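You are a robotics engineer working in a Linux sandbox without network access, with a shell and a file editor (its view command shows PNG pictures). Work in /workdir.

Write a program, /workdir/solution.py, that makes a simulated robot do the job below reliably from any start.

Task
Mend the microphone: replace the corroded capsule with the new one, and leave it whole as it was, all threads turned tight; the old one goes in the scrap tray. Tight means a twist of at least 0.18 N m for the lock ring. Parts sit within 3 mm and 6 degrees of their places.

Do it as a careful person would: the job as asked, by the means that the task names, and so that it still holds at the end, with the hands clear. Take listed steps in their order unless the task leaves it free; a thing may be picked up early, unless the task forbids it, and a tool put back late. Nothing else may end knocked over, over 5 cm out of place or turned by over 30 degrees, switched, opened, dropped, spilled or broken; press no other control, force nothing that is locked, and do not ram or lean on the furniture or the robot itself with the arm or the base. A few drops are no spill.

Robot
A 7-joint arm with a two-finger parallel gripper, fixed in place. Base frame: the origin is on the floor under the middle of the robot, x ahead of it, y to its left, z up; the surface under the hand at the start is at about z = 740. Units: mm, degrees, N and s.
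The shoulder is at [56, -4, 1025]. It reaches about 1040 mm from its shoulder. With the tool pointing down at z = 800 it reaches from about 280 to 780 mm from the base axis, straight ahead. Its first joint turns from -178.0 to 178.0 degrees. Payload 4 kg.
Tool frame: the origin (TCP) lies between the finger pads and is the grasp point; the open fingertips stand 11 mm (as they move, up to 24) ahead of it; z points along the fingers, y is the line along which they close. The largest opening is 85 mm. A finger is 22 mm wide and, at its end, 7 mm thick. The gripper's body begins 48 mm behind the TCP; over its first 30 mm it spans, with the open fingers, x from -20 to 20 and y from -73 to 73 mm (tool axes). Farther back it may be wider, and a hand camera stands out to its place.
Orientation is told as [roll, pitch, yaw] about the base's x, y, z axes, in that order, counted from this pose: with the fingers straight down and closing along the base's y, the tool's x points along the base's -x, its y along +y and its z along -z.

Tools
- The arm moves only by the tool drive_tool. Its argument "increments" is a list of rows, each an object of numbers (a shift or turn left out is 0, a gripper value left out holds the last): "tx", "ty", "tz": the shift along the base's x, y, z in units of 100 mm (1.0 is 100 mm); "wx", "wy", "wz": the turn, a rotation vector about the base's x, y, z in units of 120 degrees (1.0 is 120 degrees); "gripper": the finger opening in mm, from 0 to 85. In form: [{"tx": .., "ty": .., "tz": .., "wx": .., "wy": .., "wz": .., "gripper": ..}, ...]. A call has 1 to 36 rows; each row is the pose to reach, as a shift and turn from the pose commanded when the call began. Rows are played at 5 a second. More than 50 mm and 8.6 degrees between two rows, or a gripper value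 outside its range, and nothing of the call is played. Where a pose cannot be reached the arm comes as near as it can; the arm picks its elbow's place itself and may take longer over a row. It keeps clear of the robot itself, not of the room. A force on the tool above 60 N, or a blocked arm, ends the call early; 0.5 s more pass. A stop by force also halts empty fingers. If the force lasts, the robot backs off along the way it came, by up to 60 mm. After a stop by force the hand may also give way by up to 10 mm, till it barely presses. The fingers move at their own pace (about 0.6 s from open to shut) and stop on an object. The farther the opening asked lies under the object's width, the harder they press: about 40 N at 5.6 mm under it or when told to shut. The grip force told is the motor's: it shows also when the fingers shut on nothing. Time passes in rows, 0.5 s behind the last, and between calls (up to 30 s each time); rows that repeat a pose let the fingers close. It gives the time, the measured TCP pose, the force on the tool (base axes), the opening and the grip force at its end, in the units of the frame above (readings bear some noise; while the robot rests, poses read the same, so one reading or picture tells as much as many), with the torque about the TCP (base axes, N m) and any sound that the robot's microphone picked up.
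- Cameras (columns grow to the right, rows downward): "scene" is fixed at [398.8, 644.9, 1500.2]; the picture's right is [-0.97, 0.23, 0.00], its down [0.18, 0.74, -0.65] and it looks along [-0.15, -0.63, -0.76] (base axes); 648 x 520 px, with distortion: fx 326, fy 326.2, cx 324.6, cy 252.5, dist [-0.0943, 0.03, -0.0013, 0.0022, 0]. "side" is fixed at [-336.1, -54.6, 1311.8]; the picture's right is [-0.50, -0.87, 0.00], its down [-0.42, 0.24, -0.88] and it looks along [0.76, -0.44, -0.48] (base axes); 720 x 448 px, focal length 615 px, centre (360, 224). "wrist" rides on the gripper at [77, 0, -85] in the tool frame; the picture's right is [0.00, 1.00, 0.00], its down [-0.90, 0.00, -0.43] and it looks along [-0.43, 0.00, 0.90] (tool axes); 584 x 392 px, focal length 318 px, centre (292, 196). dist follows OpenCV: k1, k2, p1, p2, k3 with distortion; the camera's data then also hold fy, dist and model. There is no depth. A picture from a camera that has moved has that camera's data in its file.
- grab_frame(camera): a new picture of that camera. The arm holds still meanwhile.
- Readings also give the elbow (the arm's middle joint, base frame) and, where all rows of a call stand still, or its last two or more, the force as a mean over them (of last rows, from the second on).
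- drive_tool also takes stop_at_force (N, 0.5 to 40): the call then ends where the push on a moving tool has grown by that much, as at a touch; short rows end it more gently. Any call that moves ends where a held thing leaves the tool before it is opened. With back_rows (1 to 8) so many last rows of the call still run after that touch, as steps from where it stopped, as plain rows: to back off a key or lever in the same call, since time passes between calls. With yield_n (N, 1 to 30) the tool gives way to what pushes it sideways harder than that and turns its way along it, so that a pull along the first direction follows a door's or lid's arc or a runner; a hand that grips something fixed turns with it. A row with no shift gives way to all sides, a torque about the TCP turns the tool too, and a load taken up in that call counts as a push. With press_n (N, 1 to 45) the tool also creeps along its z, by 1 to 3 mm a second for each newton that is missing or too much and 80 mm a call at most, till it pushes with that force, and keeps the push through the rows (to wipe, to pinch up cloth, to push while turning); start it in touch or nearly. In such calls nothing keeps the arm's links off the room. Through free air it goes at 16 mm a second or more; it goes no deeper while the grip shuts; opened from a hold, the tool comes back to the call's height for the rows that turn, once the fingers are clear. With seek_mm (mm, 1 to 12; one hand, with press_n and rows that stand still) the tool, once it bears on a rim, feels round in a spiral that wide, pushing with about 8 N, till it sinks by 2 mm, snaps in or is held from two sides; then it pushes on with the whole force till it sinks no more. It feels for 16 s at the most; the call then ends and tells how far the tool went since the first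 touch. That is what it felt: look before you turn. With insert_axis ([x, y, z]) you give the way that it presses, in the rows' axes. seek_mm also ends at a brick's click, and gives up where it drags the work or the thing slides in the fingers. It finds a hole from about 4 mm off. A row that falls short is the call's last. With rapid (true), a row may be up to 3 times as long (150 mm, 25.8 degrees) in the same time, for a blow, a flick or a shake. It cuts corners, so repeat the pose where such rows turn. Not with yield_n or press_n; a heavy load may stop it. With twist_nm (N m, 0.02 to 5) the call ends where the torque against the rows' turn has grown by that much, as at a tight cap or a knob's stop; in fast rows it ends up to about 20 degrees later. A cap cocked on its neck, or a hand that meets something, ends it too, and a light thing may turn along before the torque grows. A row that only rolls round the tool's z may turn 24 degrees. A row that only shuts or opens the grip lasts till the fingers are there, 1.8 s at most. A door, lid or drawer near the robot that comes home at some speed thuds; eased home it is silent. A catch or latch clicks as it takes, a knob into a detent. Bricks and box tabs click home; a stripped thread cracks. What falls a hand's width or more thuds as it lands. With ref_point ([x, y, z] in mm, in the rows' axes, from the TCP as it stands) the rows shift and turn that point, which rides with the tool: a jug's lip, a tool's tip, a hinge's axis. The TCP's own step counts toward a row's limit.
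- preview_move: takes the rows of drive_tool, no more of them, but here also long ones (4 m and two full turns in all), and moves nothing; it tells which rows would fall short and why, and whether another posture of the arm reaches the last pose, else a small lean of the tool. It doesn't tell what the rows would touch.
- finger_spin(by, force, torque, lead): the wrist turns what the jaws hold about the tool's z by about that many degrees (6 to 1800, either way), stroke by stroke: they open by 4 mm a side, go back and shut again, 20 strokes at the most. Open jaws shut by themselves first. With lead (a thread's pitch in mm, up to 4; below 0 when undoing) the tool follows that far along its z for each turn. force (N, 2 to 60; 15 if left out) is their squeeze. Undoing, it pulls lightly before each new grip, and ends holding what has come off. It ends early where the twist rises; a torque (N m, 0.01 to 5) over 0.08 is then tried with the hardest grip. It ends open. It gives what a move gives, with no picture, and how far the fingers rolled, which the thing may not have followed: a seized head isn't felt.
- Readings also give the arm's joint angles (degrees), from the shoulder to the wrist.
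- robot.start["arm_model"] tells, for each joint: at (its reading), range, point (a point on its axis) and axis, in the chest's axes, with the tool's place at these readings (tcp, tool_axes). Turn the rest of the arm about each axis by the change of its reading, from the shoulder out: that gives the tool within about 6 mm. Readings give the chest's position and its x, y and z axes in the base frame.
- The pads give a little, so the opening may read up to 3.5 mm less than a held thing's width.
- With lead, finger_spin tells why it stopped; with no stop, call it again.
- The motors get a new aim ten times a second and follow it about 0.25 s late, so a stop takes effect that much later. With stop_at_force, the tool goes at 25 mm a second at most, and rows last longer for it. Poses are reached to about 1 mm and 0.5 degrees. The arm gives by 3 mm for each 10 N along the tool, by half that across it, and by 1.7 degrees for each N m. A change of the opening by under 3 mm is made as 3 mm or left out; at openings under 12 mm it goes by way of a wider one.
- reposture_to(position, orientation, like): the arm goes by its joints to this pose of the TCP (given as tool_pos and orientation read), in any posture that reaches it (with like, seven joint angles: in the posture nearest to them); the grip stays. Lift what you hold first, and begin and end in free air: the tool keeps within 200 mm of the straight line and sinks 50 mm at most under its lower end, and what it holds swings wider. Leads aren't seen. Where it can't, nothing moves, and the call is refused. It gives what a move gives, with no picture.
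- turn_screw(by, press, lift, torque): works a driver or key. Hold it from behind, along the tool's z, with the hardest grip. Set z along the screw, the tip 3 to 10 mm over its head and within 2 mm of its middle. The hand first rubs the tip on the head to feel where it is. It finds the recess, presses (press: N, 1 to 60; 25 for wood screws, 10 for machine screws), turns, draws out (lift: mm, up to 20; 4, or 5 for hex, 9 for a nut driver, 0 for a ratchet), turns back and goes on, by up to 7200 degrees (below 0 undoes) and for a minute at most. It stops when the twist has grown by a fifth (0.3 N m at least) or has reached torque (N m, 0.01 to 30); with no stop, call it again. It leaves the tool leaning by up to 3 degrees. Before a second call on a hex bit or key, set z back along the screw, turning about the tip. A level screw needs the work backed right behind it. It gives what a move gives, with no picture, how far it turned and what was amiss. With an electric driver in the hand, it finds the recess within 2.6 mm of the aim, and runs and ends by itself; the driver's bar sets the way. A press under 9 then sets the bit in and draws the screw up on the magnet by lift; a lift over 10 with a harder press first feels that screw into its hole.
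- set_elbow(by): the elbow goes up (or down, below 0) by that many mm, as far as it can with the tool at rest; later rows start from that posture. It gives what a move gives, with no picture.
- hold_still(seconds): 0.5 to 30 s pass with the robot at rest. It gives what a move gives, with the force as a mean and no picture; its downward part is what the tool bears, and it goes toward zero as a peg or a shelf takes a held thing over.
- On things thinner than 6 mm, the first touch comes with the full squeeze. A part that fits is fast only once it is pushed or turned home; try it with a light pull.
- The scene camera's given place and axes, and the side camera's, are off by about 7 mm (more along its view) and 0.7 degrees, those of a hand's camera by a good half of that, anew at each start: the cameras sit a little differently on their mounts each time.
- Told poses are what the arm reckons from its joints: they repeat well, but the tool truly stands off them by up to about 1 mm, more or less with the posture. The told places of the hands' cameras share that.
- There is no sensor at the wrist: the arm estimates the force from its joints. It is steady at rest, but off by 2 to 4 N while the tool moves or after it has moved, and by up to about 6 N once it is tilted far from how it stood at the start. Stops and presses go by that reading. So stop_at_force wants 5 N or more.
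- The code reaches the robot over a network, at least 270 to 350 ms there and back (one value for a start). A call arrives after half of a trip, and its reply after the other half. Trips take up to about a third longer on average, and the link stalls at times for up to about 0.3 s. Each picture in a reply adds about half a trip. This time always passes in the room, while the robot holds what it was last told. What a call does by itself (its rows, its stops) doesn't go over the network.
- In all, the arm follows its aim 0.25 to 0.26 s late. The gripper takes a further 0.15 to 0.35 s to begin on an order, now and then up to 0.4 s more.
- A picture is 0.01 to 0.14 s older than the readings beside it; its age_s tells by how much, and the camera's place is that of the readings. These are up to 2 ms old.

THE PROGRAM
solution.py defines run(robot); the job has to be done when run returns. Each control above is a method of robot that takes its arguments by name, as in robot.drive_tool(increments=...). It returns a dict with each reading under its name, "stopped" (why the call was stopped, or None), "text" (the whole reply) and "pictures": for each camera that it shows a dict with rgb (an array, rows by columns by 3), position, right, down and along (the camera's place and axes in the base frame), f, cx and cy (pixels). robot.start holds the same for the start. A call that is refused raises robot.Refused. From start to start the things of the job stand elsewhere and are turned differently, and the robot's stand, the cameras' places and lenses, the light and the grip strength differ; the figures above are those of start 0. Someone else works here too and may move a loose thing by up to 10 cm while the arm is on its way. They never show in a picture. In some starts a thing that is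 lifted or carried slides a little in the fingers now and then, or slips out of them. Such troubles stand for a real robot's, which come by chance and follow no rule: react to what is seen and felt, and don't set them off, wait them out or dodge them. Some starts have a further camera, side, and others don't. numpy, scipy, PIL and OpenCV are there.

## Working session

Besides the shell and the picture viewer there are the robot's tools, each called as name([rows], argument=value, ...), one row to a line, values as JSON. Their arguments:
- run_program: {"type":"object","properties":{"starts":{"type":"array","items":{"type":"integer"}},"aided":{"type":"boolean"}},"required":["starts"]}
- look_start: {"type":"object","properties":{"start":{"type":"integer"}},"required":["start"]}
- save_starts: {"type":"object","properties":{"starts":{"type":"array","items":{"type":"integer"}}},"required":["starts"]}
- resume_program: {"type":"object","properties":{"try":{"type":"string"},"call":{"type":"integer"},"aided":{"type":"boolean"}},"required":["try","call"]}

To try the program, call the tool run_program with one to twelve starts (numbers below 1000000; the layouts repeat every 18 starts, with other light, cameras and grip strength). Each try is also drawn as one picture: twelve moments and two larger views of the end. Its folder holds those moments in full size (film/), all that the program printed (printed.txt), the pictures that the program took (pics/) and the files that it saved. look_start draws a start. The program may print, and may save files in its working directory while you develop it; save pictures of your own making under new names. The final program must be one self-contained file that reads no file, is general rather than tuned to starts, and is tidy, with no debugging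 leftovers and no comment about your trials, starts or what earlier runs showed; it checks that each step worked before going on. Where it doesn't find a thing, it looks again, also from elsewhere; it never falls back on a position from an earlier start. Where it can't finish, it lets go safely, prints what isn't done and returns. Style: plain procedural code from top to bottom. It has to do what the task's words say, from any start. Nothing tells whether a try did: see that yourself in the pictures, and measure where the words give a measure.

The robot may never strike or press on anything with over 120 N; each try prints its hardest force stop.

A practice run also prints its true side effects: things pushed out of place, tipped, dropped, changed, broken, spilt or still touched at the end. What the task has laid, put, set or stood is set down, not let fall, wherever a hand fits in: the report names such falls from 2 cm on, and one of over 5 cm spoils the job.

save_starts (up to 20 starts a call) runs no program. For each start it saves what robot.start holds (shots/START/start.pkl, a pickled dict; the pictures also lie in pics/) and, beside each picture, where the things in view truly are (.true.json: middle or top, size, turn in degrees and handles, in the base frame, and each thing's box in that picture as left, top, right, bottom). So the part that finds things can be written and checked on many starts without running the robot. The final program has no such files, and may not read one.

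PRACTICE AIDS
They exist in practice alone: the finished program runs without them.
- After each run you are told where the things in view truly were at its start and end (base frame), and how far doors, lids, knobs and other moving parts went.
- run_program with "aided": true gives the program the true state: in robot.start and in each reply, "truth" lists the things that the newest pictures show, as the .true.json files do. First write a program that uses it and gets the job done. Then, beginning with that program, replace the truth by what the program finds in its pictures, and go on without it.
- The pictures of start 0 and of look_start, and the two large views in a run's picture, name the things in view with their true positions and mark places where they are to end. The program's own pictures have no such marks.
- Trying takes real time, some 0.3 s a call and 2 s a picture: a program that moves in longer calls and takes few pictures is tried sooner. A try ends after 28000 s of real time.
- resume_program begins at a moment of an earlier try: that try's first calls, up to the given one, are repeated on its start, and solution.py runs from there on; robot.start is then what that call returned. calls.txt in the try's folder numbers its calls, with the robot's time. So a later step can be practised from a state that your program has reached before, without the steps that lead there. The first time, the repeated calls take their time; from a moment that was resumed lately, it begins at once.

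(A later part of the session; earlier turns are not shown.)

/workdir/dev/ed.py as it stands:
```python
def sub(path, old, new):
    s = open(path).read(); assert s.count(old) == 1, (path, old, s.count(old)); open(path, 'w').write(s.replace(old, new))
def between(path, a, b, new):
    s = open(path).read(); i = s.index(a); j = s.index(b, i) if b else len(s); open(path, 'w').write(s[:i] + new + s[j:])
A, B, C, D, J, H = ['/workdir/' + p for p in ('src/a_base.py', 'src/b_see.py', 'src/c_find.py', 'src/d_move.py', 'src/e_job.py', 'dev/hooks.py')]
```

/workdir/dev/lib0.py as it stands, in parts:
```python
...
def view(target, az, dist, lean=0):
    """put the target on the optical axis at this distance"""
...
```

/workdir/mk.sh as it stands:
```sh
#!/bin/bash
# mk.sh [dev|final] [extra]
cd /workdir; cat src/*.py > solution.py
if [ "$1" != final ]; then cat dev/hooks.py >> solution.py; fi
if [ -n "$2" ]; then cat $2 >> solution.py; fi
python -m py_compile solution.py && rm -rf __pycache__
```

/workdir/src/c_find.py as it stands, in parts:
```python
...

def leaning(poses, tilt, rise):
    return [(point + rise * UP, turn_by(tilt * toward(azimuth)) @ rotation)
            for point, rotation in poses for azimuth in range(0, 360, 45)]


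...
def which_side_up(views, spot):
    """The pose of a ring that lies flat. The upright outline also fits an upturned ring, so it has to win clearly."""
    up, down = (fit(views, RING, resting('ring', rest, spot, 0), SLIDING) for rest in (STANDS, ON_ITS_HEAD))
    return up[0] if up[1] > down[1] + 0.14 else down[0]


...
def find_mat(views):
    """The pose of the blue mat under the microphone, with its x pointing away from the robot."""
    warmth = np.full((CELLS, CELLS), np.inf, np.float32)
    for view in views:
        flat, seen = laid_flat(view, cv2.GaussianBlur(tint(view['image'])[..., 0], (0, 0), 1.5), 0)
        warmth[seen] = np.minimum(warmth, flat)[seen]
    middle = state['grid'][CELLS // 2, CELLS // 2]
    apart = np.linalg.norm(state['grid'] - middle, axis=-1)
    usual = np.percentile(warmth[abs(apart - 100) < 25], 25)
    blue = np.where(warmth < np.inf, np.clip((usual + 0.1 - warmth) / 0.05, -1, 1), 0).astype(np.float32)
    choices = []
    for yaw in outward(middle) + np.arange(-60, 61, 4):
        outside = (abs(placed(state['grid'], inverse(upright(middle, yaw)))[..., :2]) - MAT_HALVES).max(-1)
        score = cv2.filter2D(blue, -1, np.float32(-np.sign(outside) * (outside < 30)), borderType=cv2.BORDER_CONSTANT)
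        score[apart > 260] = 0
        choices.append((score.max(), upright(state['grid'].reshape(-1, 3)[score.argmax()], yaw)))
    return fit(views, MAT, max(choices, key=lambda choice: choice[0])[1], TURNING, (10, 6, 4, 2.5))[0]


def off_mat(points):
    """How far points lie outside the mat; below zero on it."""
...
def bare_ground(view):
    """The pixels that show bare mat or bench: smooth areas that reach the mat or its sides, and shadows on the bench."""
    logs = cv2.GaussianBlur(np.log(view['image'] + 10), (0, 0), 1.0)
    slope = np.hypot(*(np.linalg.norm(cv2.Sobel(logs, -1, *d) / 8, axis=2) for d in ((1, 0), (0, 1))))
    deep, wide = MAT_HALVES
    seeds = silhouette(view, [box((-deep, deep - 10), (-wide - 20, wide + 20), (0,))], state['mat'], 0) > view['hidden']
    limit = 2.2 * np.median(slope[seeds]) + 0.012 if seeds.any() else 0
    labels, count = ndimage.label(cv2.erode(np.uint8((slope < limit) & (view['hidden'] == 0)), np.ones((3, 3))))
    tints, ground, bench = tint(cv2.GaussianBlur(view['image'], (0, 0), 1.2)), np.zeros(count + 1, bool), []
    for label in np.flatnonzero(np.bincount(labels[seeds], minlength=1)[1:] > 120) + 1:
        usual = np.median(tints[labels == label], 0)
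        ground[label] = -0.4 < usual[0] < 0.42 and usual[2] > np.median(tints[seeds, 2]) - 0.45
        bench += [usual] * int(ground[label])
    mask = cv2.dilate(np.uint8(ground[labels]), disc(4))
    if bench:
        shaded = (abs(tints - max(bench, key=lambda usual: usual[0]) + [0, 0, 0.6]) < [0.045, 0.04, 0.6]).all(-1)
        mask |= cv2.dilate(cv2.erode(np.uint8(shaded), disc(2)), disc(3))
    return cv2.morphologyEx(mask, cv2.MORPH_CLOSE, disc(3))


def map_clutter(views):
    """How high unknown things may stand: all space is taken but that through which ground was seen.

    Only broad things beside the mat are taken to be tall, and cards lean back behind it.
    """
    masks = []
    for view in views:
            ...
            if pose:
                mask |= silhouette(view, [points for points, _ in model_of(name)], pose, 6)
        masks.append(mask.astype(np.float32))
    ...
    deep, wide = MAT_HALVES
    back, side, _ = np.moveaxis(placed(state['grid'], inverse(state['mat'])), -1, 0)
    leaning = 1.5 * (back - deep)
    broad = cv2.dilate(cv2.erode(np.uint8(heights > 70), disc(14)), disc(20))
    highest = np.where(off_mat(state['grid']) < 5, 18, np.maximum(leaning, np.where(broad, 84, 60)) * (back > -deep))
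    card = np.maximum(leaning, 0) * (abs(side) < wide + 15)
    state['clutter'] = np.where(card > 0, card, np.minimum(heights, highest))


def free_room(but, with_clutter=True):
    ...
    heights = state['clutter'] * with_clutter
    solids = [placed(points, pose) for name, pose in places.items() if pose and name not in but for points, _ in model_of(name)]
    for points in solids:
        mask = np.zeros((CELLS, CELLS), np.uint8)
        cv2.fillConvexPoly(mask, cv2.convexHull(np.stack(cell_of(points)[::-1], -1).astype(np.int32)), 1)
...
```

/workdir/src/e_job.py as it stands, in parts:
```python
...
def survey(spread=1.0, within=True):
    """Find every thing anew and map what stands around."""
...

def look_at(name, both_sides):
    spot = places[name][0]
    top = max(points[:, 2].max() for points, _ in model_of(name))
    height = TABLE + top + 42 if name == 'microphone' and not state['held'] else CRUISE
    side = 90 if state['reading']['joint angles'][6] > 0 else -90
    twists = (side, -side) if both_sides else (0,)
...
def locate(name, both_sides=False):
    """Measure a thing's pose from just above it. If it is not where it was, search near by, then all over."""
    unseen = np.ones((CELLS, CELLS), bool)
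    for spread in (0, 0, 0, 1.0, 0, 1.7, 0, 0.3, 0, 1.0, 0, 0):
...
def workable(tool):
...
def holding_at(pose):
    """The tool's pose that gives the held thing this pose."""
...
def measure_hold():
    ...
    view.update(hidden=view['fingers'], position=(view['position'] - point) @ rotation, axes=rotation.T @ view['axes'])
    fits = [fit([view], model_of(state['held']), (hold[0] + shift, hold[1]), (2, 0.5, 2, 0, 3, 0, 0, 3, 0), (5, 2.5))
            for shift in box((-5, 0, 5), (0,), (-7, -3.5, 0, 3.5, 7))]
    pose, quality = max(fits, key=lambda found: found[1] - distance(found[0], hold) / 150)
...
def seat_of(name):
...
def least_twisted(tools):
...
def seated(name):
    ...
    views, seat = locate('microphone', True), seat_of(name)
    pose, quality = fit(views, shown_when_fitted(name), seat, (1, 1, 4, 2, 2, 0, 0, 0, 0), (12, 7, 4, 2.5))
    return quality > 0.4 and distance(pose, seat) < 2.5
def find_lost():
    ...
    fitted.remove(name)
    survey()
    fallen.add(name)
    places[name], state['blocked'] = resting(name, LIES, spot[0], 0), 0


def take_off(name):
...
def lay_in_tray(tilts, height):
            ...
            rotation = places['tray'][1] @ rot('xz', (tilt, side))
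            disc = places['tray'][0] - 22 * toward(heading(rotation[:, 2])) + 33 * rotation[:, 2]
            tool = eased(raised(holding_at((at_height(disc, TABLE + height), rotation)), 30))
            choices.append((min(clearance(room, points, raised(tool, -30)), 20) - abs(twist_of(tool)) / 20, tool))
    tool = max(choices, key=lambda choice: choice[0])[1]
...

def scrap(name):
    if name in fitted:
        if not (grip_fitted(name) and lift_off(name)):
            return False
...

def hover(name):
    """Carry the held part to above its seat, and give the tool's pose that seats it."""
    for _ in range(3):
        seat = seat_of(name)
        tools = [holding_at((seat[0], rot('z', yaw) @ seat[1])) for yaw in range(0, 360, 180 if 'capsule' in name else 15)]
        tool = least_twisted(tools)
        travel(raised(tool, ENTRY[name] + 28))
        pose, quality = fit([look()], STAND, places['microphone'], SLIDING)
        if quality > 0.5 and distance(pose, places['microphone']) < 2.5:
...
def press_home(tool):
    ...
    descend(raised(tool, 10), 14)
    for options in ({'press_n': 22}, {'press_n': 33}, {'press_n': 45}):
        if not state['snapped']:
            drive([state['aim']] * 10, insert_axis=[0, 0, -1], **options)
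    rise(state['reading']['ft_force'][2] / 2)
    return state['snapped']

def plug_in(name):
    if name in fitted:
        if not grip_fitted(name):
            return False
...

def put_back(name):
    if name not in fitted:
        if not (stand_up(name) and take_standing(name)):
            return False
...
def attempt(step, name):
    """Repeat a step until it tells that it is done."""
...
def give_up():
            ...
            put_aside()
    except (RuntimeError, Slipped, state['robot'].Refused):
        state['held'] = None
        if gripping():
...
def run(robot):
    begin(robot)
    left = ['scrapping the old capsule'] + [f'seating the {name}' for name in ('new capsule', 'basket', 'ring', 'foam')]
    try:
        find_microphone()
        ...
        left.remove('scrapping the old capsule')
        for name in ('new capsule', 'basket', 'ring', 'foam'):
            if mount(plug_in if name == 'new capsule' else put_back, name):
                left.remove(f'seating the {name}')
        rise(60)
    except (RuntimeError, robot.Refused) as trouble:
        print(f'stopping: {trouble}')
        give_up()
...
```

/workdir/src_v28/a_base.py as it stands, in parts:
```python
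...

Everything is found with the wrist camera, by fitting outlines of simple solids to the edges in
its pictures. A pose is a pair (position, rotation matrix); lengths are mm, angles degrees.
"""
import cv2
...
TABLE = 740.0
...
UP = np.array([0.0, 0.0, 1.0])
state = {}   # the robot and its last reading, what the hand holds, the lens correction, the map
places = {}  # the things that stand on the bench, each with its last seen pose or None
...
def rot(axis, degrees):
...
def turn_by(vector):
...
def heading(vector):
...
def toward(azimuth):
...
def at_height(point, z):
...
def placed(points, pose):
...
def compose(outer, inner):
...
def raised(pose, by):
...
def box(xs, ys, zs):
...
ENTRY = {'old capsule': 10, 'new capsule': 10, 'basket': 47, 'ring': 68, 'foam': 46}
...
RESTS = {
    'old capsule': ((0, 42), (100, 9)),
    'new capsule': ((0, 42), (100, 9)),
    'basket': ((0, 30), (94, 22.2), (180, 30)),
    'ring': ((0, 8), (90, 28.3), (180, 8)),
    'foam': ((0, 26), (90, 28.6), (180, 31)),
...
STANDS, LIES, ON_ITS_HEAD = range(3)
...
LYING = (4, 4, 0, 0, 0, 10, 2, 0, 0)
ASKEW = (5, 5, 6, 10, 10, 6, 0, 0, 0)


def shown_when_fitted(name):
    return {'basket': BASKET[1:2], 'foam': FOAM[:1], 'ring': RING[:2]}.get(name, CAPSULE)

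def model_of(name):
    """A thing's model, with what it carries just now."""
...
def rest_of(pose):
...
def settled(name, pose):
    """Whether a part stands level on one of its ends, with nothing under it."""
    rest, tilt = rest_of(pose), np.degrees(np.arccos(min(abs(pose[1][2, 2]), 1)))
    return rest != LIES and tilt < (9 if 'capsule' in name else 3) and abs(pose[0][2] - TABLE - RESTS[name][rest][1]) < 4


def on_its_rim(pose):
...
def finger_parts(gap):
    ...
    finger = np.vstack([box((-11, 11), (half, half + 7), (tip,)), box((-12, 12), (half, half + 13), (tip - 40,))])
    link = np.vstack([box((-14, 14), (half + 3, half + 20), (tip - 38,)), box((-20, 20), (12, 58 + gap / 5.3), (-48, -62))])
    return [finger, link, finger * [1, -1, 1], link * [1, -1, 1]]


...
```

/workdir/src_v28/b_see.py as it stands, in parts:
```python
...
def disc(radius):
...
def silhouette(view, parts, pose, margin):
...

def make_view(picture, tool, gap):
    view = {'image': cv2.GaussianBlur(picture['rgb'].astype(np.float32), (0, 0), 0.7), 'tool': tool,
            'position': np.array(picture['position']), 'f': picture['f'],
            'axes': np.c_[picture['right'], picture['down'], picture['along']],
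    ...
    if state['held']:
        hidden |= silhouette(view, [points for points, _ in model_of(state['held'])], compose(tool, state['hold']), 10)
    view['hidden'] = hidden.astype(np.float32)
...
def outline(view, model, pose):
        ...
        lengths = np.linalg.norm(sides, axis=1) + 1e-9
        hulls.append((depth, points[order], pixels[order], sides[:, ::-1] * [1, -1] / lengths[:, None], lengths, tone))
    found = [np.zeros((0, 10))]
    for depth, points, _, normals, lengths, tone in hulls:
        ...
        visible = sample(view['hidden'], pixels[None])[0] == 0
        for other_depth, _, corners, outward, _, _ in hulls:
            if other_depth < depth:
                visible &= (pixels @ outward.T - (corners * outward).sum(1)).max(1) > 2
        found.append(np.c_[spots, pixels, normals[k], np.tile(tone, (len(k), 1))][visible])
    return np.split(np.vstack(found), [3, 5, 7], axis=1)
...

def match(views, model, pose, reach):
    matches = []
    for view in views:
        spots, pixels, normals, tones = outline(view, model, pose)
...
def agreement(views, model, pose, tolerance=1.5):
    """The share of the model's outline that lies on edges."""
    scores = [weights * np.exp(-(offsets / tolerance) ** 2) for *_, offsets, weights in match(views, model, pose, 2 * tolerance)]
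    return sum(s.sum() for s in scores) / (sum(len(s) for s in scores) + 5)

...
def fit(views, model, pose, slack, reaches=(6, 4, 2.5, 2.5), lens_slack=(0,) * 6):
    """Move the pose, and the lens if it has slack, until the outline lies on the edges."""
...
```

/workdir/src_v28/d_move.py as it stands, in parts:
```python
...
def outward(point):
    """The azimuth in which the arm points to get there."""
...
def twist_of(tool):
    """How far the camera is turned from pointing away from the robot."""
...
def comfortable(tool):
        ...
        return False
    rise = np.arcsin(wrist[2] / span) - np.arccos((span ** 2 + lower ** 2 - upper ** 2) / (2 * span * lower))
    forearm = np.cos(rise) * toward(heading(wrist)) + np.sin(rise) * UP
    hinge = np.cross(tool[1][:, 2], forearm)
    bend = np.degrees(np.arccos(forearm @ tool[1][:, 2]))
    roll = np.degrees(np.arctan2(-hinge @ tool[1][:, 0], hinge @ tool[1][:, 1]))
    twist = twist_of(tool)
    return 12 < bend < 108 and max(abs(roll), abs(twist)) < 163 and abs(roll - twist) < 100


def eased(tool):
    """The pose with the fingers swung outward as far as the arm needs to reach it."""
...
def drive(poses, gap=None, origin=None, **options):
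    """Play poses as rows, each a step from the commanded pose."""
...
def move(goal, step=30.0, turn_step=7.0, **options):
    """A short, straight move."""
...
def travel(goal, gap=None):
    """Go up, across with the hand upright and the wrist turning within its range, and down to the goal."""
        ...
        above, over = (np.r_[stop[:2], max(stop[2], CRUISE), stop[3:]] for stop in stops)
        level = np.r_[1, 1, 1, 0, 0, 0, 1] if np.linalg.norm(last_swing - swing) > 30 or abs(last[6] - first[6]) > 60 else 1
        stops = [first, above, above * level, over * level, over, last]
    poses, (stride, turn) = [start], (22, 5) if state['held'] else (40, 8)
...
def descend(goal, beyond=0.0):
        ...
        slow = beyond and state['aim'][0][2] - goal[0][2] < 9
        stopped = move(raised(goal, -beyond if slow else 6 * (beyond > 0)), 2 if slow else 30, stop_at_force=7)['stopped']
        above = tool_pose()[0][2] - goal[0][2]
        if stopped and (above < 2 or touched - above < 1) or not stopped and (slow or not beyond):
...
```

```bash
cd /workdir && rm -rf src_v29 && cp -r src src_v29 && cd dev && cat > p41.py <<'EOF'
from ed import *
sub(A, '''Everything is found with the wrist camera, by fitting outlines of simple solids to the edges in
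its pictures. A pose is a pair (position, rotation matrix); lengths are mm, angles degrees.
''', '''The new capsule is stood in its holder first. Then foam, lock ring and basket come off and are parked on
the mat, the old capsule is laid in the scrap tray, the new one is pressed in, and the parts go back on.

Everything is found with the wrist camera, by fitting outlines of simple solids to the edges in
its pictures. A pose is a pair (position, rotation matrix); lengths are mm, angles degrees.
''')
sub(A, '''    rest, tilt = rest_of(pose), np.degrees(np.arccos(min(abs(pose[1][2, 2]), 1)))
    return rest != LIES and tilt < (9 if 'capsule' in name else 3) and abs(pose[0][2] - TABLE - RESTS[name][rest][1]) < 4
''', '''    rest, tilt = rest_of(pose), np.degrees(np.arccos(min(abs(pose[1][2, 2]), 1)))
    too_high = pose[0][2] - TABLE - RESTS[name][rest][1]
    return rest != LIES and tilt < (9 if 'capsule' in name else 3) and abs(too_high) < 4
''')
sub(A, '''    link = np.vstack([box((-14, 14), (half + 3, half + 20), (tip - 38,)), box((-20, 20), (12, 58 + gap / 5.3), (-48, -62))])
''', '''    link = np.vstack([box((-14, 14), (half + 3, half + 20), (tip - 38,)),
                      box((-20, 20), (12, 58 + gap / 5.3), (-48, -62))])
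''')
sub(A, '''def shown_when_fitted(name):
''', '''def solids_of(name):
    return [points for points, _ in model_of(name)]


def shown_when_fitted(name):
''')
sub(B, '''def make_view(picture, tool, gap):
''', '''def make_view(picture, tool, gap):
    """A picture with its camera's data, and masks of what the fingers and a held thing hide in it."""
''')
sub(B, "silhouette(view, [points for points, _ in model_of(state['held'])], compose(tool, state['hold']), 10)",
       "silhouette(view, solids_of(state['held']), compose(tool, state['hold']), 10)")
sub(B, '''        hulls.append((depth, points[order], pixels[order], sides[:, ::-1] * [1, -1] / lengths[:, None], lengths, tone))
''', '''        normals = sides[:, ::-1] * [1, -1] / lengths[:, None]
        hulls.append((depth, points[order], pixels[order], normals, lengths, tone))
''')
sub(B, '''        for other_depth, _, corners, outward, _, _ in hulls:
            if other_depth < depth:
                visible &= (pixels @ outward.T - (corners * outward).sum(1)).max(1) > 2
''', '''        for other_depth, _, corners, facing, _, _ in hulls:
            if other_depth < depth:
                visible &= (pixels @ facing.T - (corners * facing).sum(1)).max(1) > 2
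''')
sub(B, '''def match(views, model, pose, reach):
''', '''def match(views, model, pose, reach):
    """For each view that shows the model: its outline, and the edges found next to that."""
''')
sub(B, '''    scores = [weights * np.exp(-(offsets / tolerance) ** 2) for *_, offsets, weights in match(views, model, pose, 2 * tolerance)]
''', '''    matches = match(views, model, pose, 2 * tolerance)
    scores = [weights * np.exp(-(offsets / tolerance) ** 2) for *_, offsets, weights in matches]
''')
sub(C, '''def leaning(poses, tilt, rise):
    return [(point + rise * UP, turn_by(tilt * toward(azimuth)) @ rotation)''', '''def leaning(poses, tilt, lift):
    return [(point + lift * UP, turn_by(tilt * toward(azimuth)) @ rotation)''')
sub(C, '''    """The pose of a ring that lies flat. The upright outline also fits an upturned ring, so it has to win clearly."""''',
       '''    """The pose of a flat ring. The upright outline also fits an upturned ring, so it has to win clearly."""''')
sub(C, '''        score = cv2.filter2D(blue, -1, np.float32(-np.sign(outside) * (outside < 30)), borderType=cv2.BORDER_CONSTANT)
''', '''        pattern = np.float32(-np.sign(outside) * (outside < 30))
        score = cv2.filter2D(blue, -1, pattern, borderType=cv2.BORDER_CONSTANT)
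''')
sub(C, '''    """The pixels that show bare mat or bench: smooth areas that reach the mat or its sides, and shadows on the bench."""''',
       '''    """The pixels that show bare mat or bench: smooth areas that reach the mat or its sides, and shadows."""''')
sub(C, '''    seeds = silhouette(view, [box((-deep, deep - 10), (-wide - 20, wide + 20), (0,))], state['mat'], 0) > view['hidden']
''', '''    mat_and_sides = box((-deep, deep - 10), (-wide - 20, wide + 20), (0,))
    seeds = silhouette(view, [mat_and_sides], state['mat'], 0) > view['hidden']
''')
sub(C, "silhouette(view, [points for points, _ in model_of(name)], pose, 6)", "silhouette(view, solids_of(name), pose, 6)")
sub(C, '''    leaning = 1.5 * (back - deep)
    broad = cv2.dilate(cv2.erode(np.uint8(heights > 70), disc(14)), disc(20))
    highest = np.where(off_mat(state['grid']) < 5, 18, np.maximum(leaning, np.where(broad, 84, 60)) * (back > -deep))
    card = np.maximum(leaning, 0) * (abs(side) < wide + 15)
''', '''    slope = 1.5 * (back - deep)
    broad = cv2.dilate(cv2.erode(np.uint8(heights > 70), disc(14)), disc(20))
    beside = np.maximum(slope, np.where(broad, 84, 60)) * (back > -deep)
    highest = np.where(off_mat(state['grid']) < 5, 18, beside)
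    card = np.maximum(slope, 0) * (abs(side) < wide + 15)
''')
sub(C, '''    solids = [placed(points, pose) for name, pose in places.items() if pose and name not in but for points, _ in model_of(name)]
    for points in solids:
''', '''    others = [name for name, pose in places.items() if pose and name not in but]
    for points in [placed(solid, places[name]) for name in others for solid in solids_of(name)]:
''')
sub(D, '''    rise = np.arcsin(wrist[2] / span) - np.arccos((span ** 2 + lower ** 2 - upper ** 2) / (2 * span * lower))
    forearm = np.cos(rise) * toward(heading(wrist)) + np.sin(rise) * UP
''', '''    slope = np.arcsin(wrist[2] / span) - np.arccos((span ** 2 + lower ** 2 - upper ** 2) / (2 * span * lower))
    forearm = np.cos(slope) * toward(heading(wrist)) + np.sin(slope) * UP
''')
sub(D, '''    roll = np.degrees(np.arctan2(-hinge @ tool[1][:, 0], hinge @ tool[1][:, 1]))
    twist = twist_of(tool)
    return 12 < bend < 108 and max(abs(roll), abs(twist)) < 163 and abs(roll - twist) < 100
''', '''    last_joint = np.degrees(np.arctan2(-hinge @ tool[1][:, 0], hinge @ tool[1][:, 1]))
    twist = twist_of(tool)
    return 12 < bend < 108 and max(abs(last_joint), abs(twist)) < 163 and abs(last_joint - twist) < 100
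''')
sub(D, '''        level = np.r_[1, 1, 1, 0, 0, 0, 1] if np.linalg.norm(last_swing - swing) > 30 or abs(last[6] - first[6]) > 60 else 1
''', '''        wide_turn = np.linalg.norm(last_swing - swing) > 30 or abs(last[6] - first[6]) > 60
        level = np.r_[1, 1, 1, 0, 0, 0, 1] if wide_turn else 1
''')
sub(D, '''        stopped = move(raised(goal, -beyond if slow else 6 * (beyond > 0)), 2 if slow else 30, stop_at_force=7)['stopped']
''', '''        to, step = (-beyond, 2) if slow else (6 if beyond else 0, 30)
        stopped = move(raised(goal, to), step, stop_at_force=7)['stopped']
''')
sub(J, '''def look_at(name, both_sides):
    spot = places[name][0]
    top = max(points[:, 2].max() for points, _ in model_of(name))
''', '''def look_at(name, both_sides):
    """One or two pictures from straight above a thing's last place."""
    spot = places[name][0]
    top = np.vstack(solids_of(name))[:, 2].max()
''')
sub(J, '''    """Measure a thing's pose from just above it. If it is not where it was, search near by, then all over."""
''', '''    """Measure a thing's pose from just above it, and give the pictures.

    If it is not where it was, search near by. In the rounds that have a spread, search the whole bench
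    from viewpoints that far apart, leaving out the places where a close look has shown nothing.
    """
''')
sub(J, '''    fits = [fit([view], model_of(state['held']), (hold[0] + shift, hold[1]), (2, 0.5, 2, 0, 3, 0, 0, 3, 0), (5, 2.5))
''', '''    fits = [fit([view], model_of(state['held']), (hold[0] + shift, hold[1]), IN_THE_FINGERS, (5, 2.5))
''')
sub(A, '''ASKEW = (5, 5, 6, 10, 10, 6, 0, 0, 0)
''', '''ASKEW = (5, 5, 6, 10, 10, 6, 0, 0, 0)
IN_THE_FINGERS = (2, 0.5, 2, 0, 3, 0, 0, 3, 0)
ON_THE_SEAT = (1, 1, 4, 2, 2, 0, 0, 0, 0)
''')
sub(J, "seat, (1, 1, 4, 2, 2, 0, 0, 0, 0), (12", "seat, ON_THE_SEAT, (12")
sub(J, '''            disc = places['tray'][0] - 22 * toward(heading(rotation[:, 2])) + 33 * rotation[:, 2]
            tool = eased(raised(holding_at((at_height(disc, TABLE + height), rotation)), 30))
''', '''            middle = places['tray'][0] - 22 * toward(heading(rotation[:, 2])) + 33 * rotation[:, 2]
            tool = eased(raised(holding_at((at_height(middle, TABLE + height), rotation)), 30))
''')
sub(J, '''def scrap(name):
''', '''def scrap(name):
    """Pull the old capsule and lay it in the tray; fetch it back if it is not seen in there."""
''')
between(J, "def hover(name):", "        travel(raised(tool, ENTRY[name] + 28))", '''def hover(name):
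    """Carry the held part to above its seat, turned as it sat if the arm can; give the tool's pose that seats it."""
    keyed = 'capsule' in name
    for _ in range(3):
        point, rotation = seat_of(name)
        tools = [holding_at((point, rot('z', yaw) @ rotation)) for yaw in range(0, 360, 180 if keyed else 15)]
        tool = tools[0] if not keyed and workable(tools[0]) else least_twisted(tools)
''')
sub(J, '''    for options in ({'press_n': 22}, {'press_n': 33}, {'press_n': 45}):
        if not state['snapped']:
            drive([state['aim']] * 10, insert_axis=[0, 0, -1], **options)
''', '''    for force in (22, 33, 45):
        if not state['snapped']:
            drive([state['aim']] * 10, insert_axis=[0, 0, -1], press_n=force)
''')
sub(J, '''def plug_in(name):
''', '''def plug_in(name):
    """Bring the new capsule from its holder to the socket and press it home."""
''')
sub(J, '''def put_back(name):
''', '''def put_back(name):
    """Bring a parked part back onto the microphone; the ring is then screwed tight."""
''')
sub(J, '''    except (RuntimeError, Slipped, state['robot'].Refused):
''', '''    except Exception as trouble:
        print(f'cannot put it aside: {trouble}')
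''')
sub(J, '''        survey()
        attempt(stand_up, 'new capsule')
''', '''        survey()
        for name in [name for name, pose in places.items() if not pose]:
            locate(name)
        attempt(stand_up, 'new capsule')
''')
sub(J, '''    except (RuntimeError, robot.Refused) as trouble:
''', '''    except Exception as trouble:
''')
sub(J, '''    left = ['scrapping the old capsule'] + [f'seating the {name}' for name in ('new capsule', 'basket', 'ring', 'foam')]
''', '''    to_mount = ('new capsule', 'basket', 'ring', 'foam')
    left = ['scrapping the old capsule'] + [f'seating the {name}' for name in to_mount]
''')
sub(J, '''        for name in ('new capsule', 'basket', 'ring', 'foam'):
            if mount''', '''        for name in to_mount:
            if mount''')
EOF
python p41.py && cd .. && ./mk.sh final && awk 'length > 118 {print FILENAME": "FNR": "length}' src/*.py; sed -n '/^def hover/,/^def press_home/p;/^def give_up/,$p' src/e_job.py
```

```text
src/e_job.py: 166: 119
def hover(name):
    """Carry the held part to above its seat, turned as it sat if the arm can; give the tool's pose that seats it."""
    keyed = 'capsule' in name
    for _ in range(3):
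        point, rotation = seat_of(name)
        tools = [holding_at((point, rot('z', yaw) @ rotation)) for yaw in range(0, 360, 180 if keyed else 15)]
        tool = tools[0] if not keyed and workable(tools[0]) else least_twisted(tools)
        travel(raised(tool, ENTRY[name] + 28))
        pose, quality = fit([look()], STAND, places['microphone'], SLIDING)
        if quality > 0.5 and distance(pose, places['microphone']) < 2.5:
            return tool
        locate('microphone', True)
    raise RuntimeError('the microphone does not stay where it was seen')


def press_home(tool):
def give_up():
    """Put down what the hand holds, where it is if there is no better way, and draw back."""
    try:
        if state['held'] and state['held'] not in fitted:
            put_aside()
    except Exception as trouble:
        print(f'cannot put it aside: {trouble}')
        state['held'] = None
        if gripping():
            descend((at_height(state['aim'][0], TABLE + 20), state['aim'][1]))
    let_go(min(state['reading']['finger_gap'] + 20, 85))


def begin(robot):
    state.update(robot=robot, lens=np.zeros(6), held=None, vacant=True, snapped=False, tight=True)
    fallen.clear()
    places.clear()
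    places.update(dict.fromkeys(('microphone', 'holder', 'tray', 'new capsule')))
    fitted[:] = ['old capsule', 'basket', 'ring', 'foam']
    note(robot.start)
    measure_arm(robot.start)


def run(robot):
    begin(robot)
    to_mount = ('new capsule', 'basket', 'ring', 'foam')
    left = ['scrapping the old capsule'] + [f'seating the {name}' for name in to_mount]
    try:
        find_microphone()
        survey()
        for name in [name for name, pose in places.items() if not pose]:
            locate(name)
        attempt(stand_up, 'new capsule')
        survey()
        state['vacant'] = ~ndimage.binary_erosion(state['clutter'] > 0, disc(4))
        for name in ('foam', 'ring', 'basket'):
            attempt(take_off, name)
        attempt(scrap, 'old capsule')
        left.remove('scrapping the old capsule')
        for name in to_mount:
            if mount(plug_in if name == 'new capsule' else put_back, name):
                left.remove(f'seating the {name}')
        rise(60)
    except Exception as trouble:
        print(f'stopping: {trouble}')
        give_up()
    print('not done: ' + ', '.join(left) if left else 'the microphone is mended')
```

```bash
cd /workdir && ./mk.sh dev
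echo ok
```

```text
ok
```

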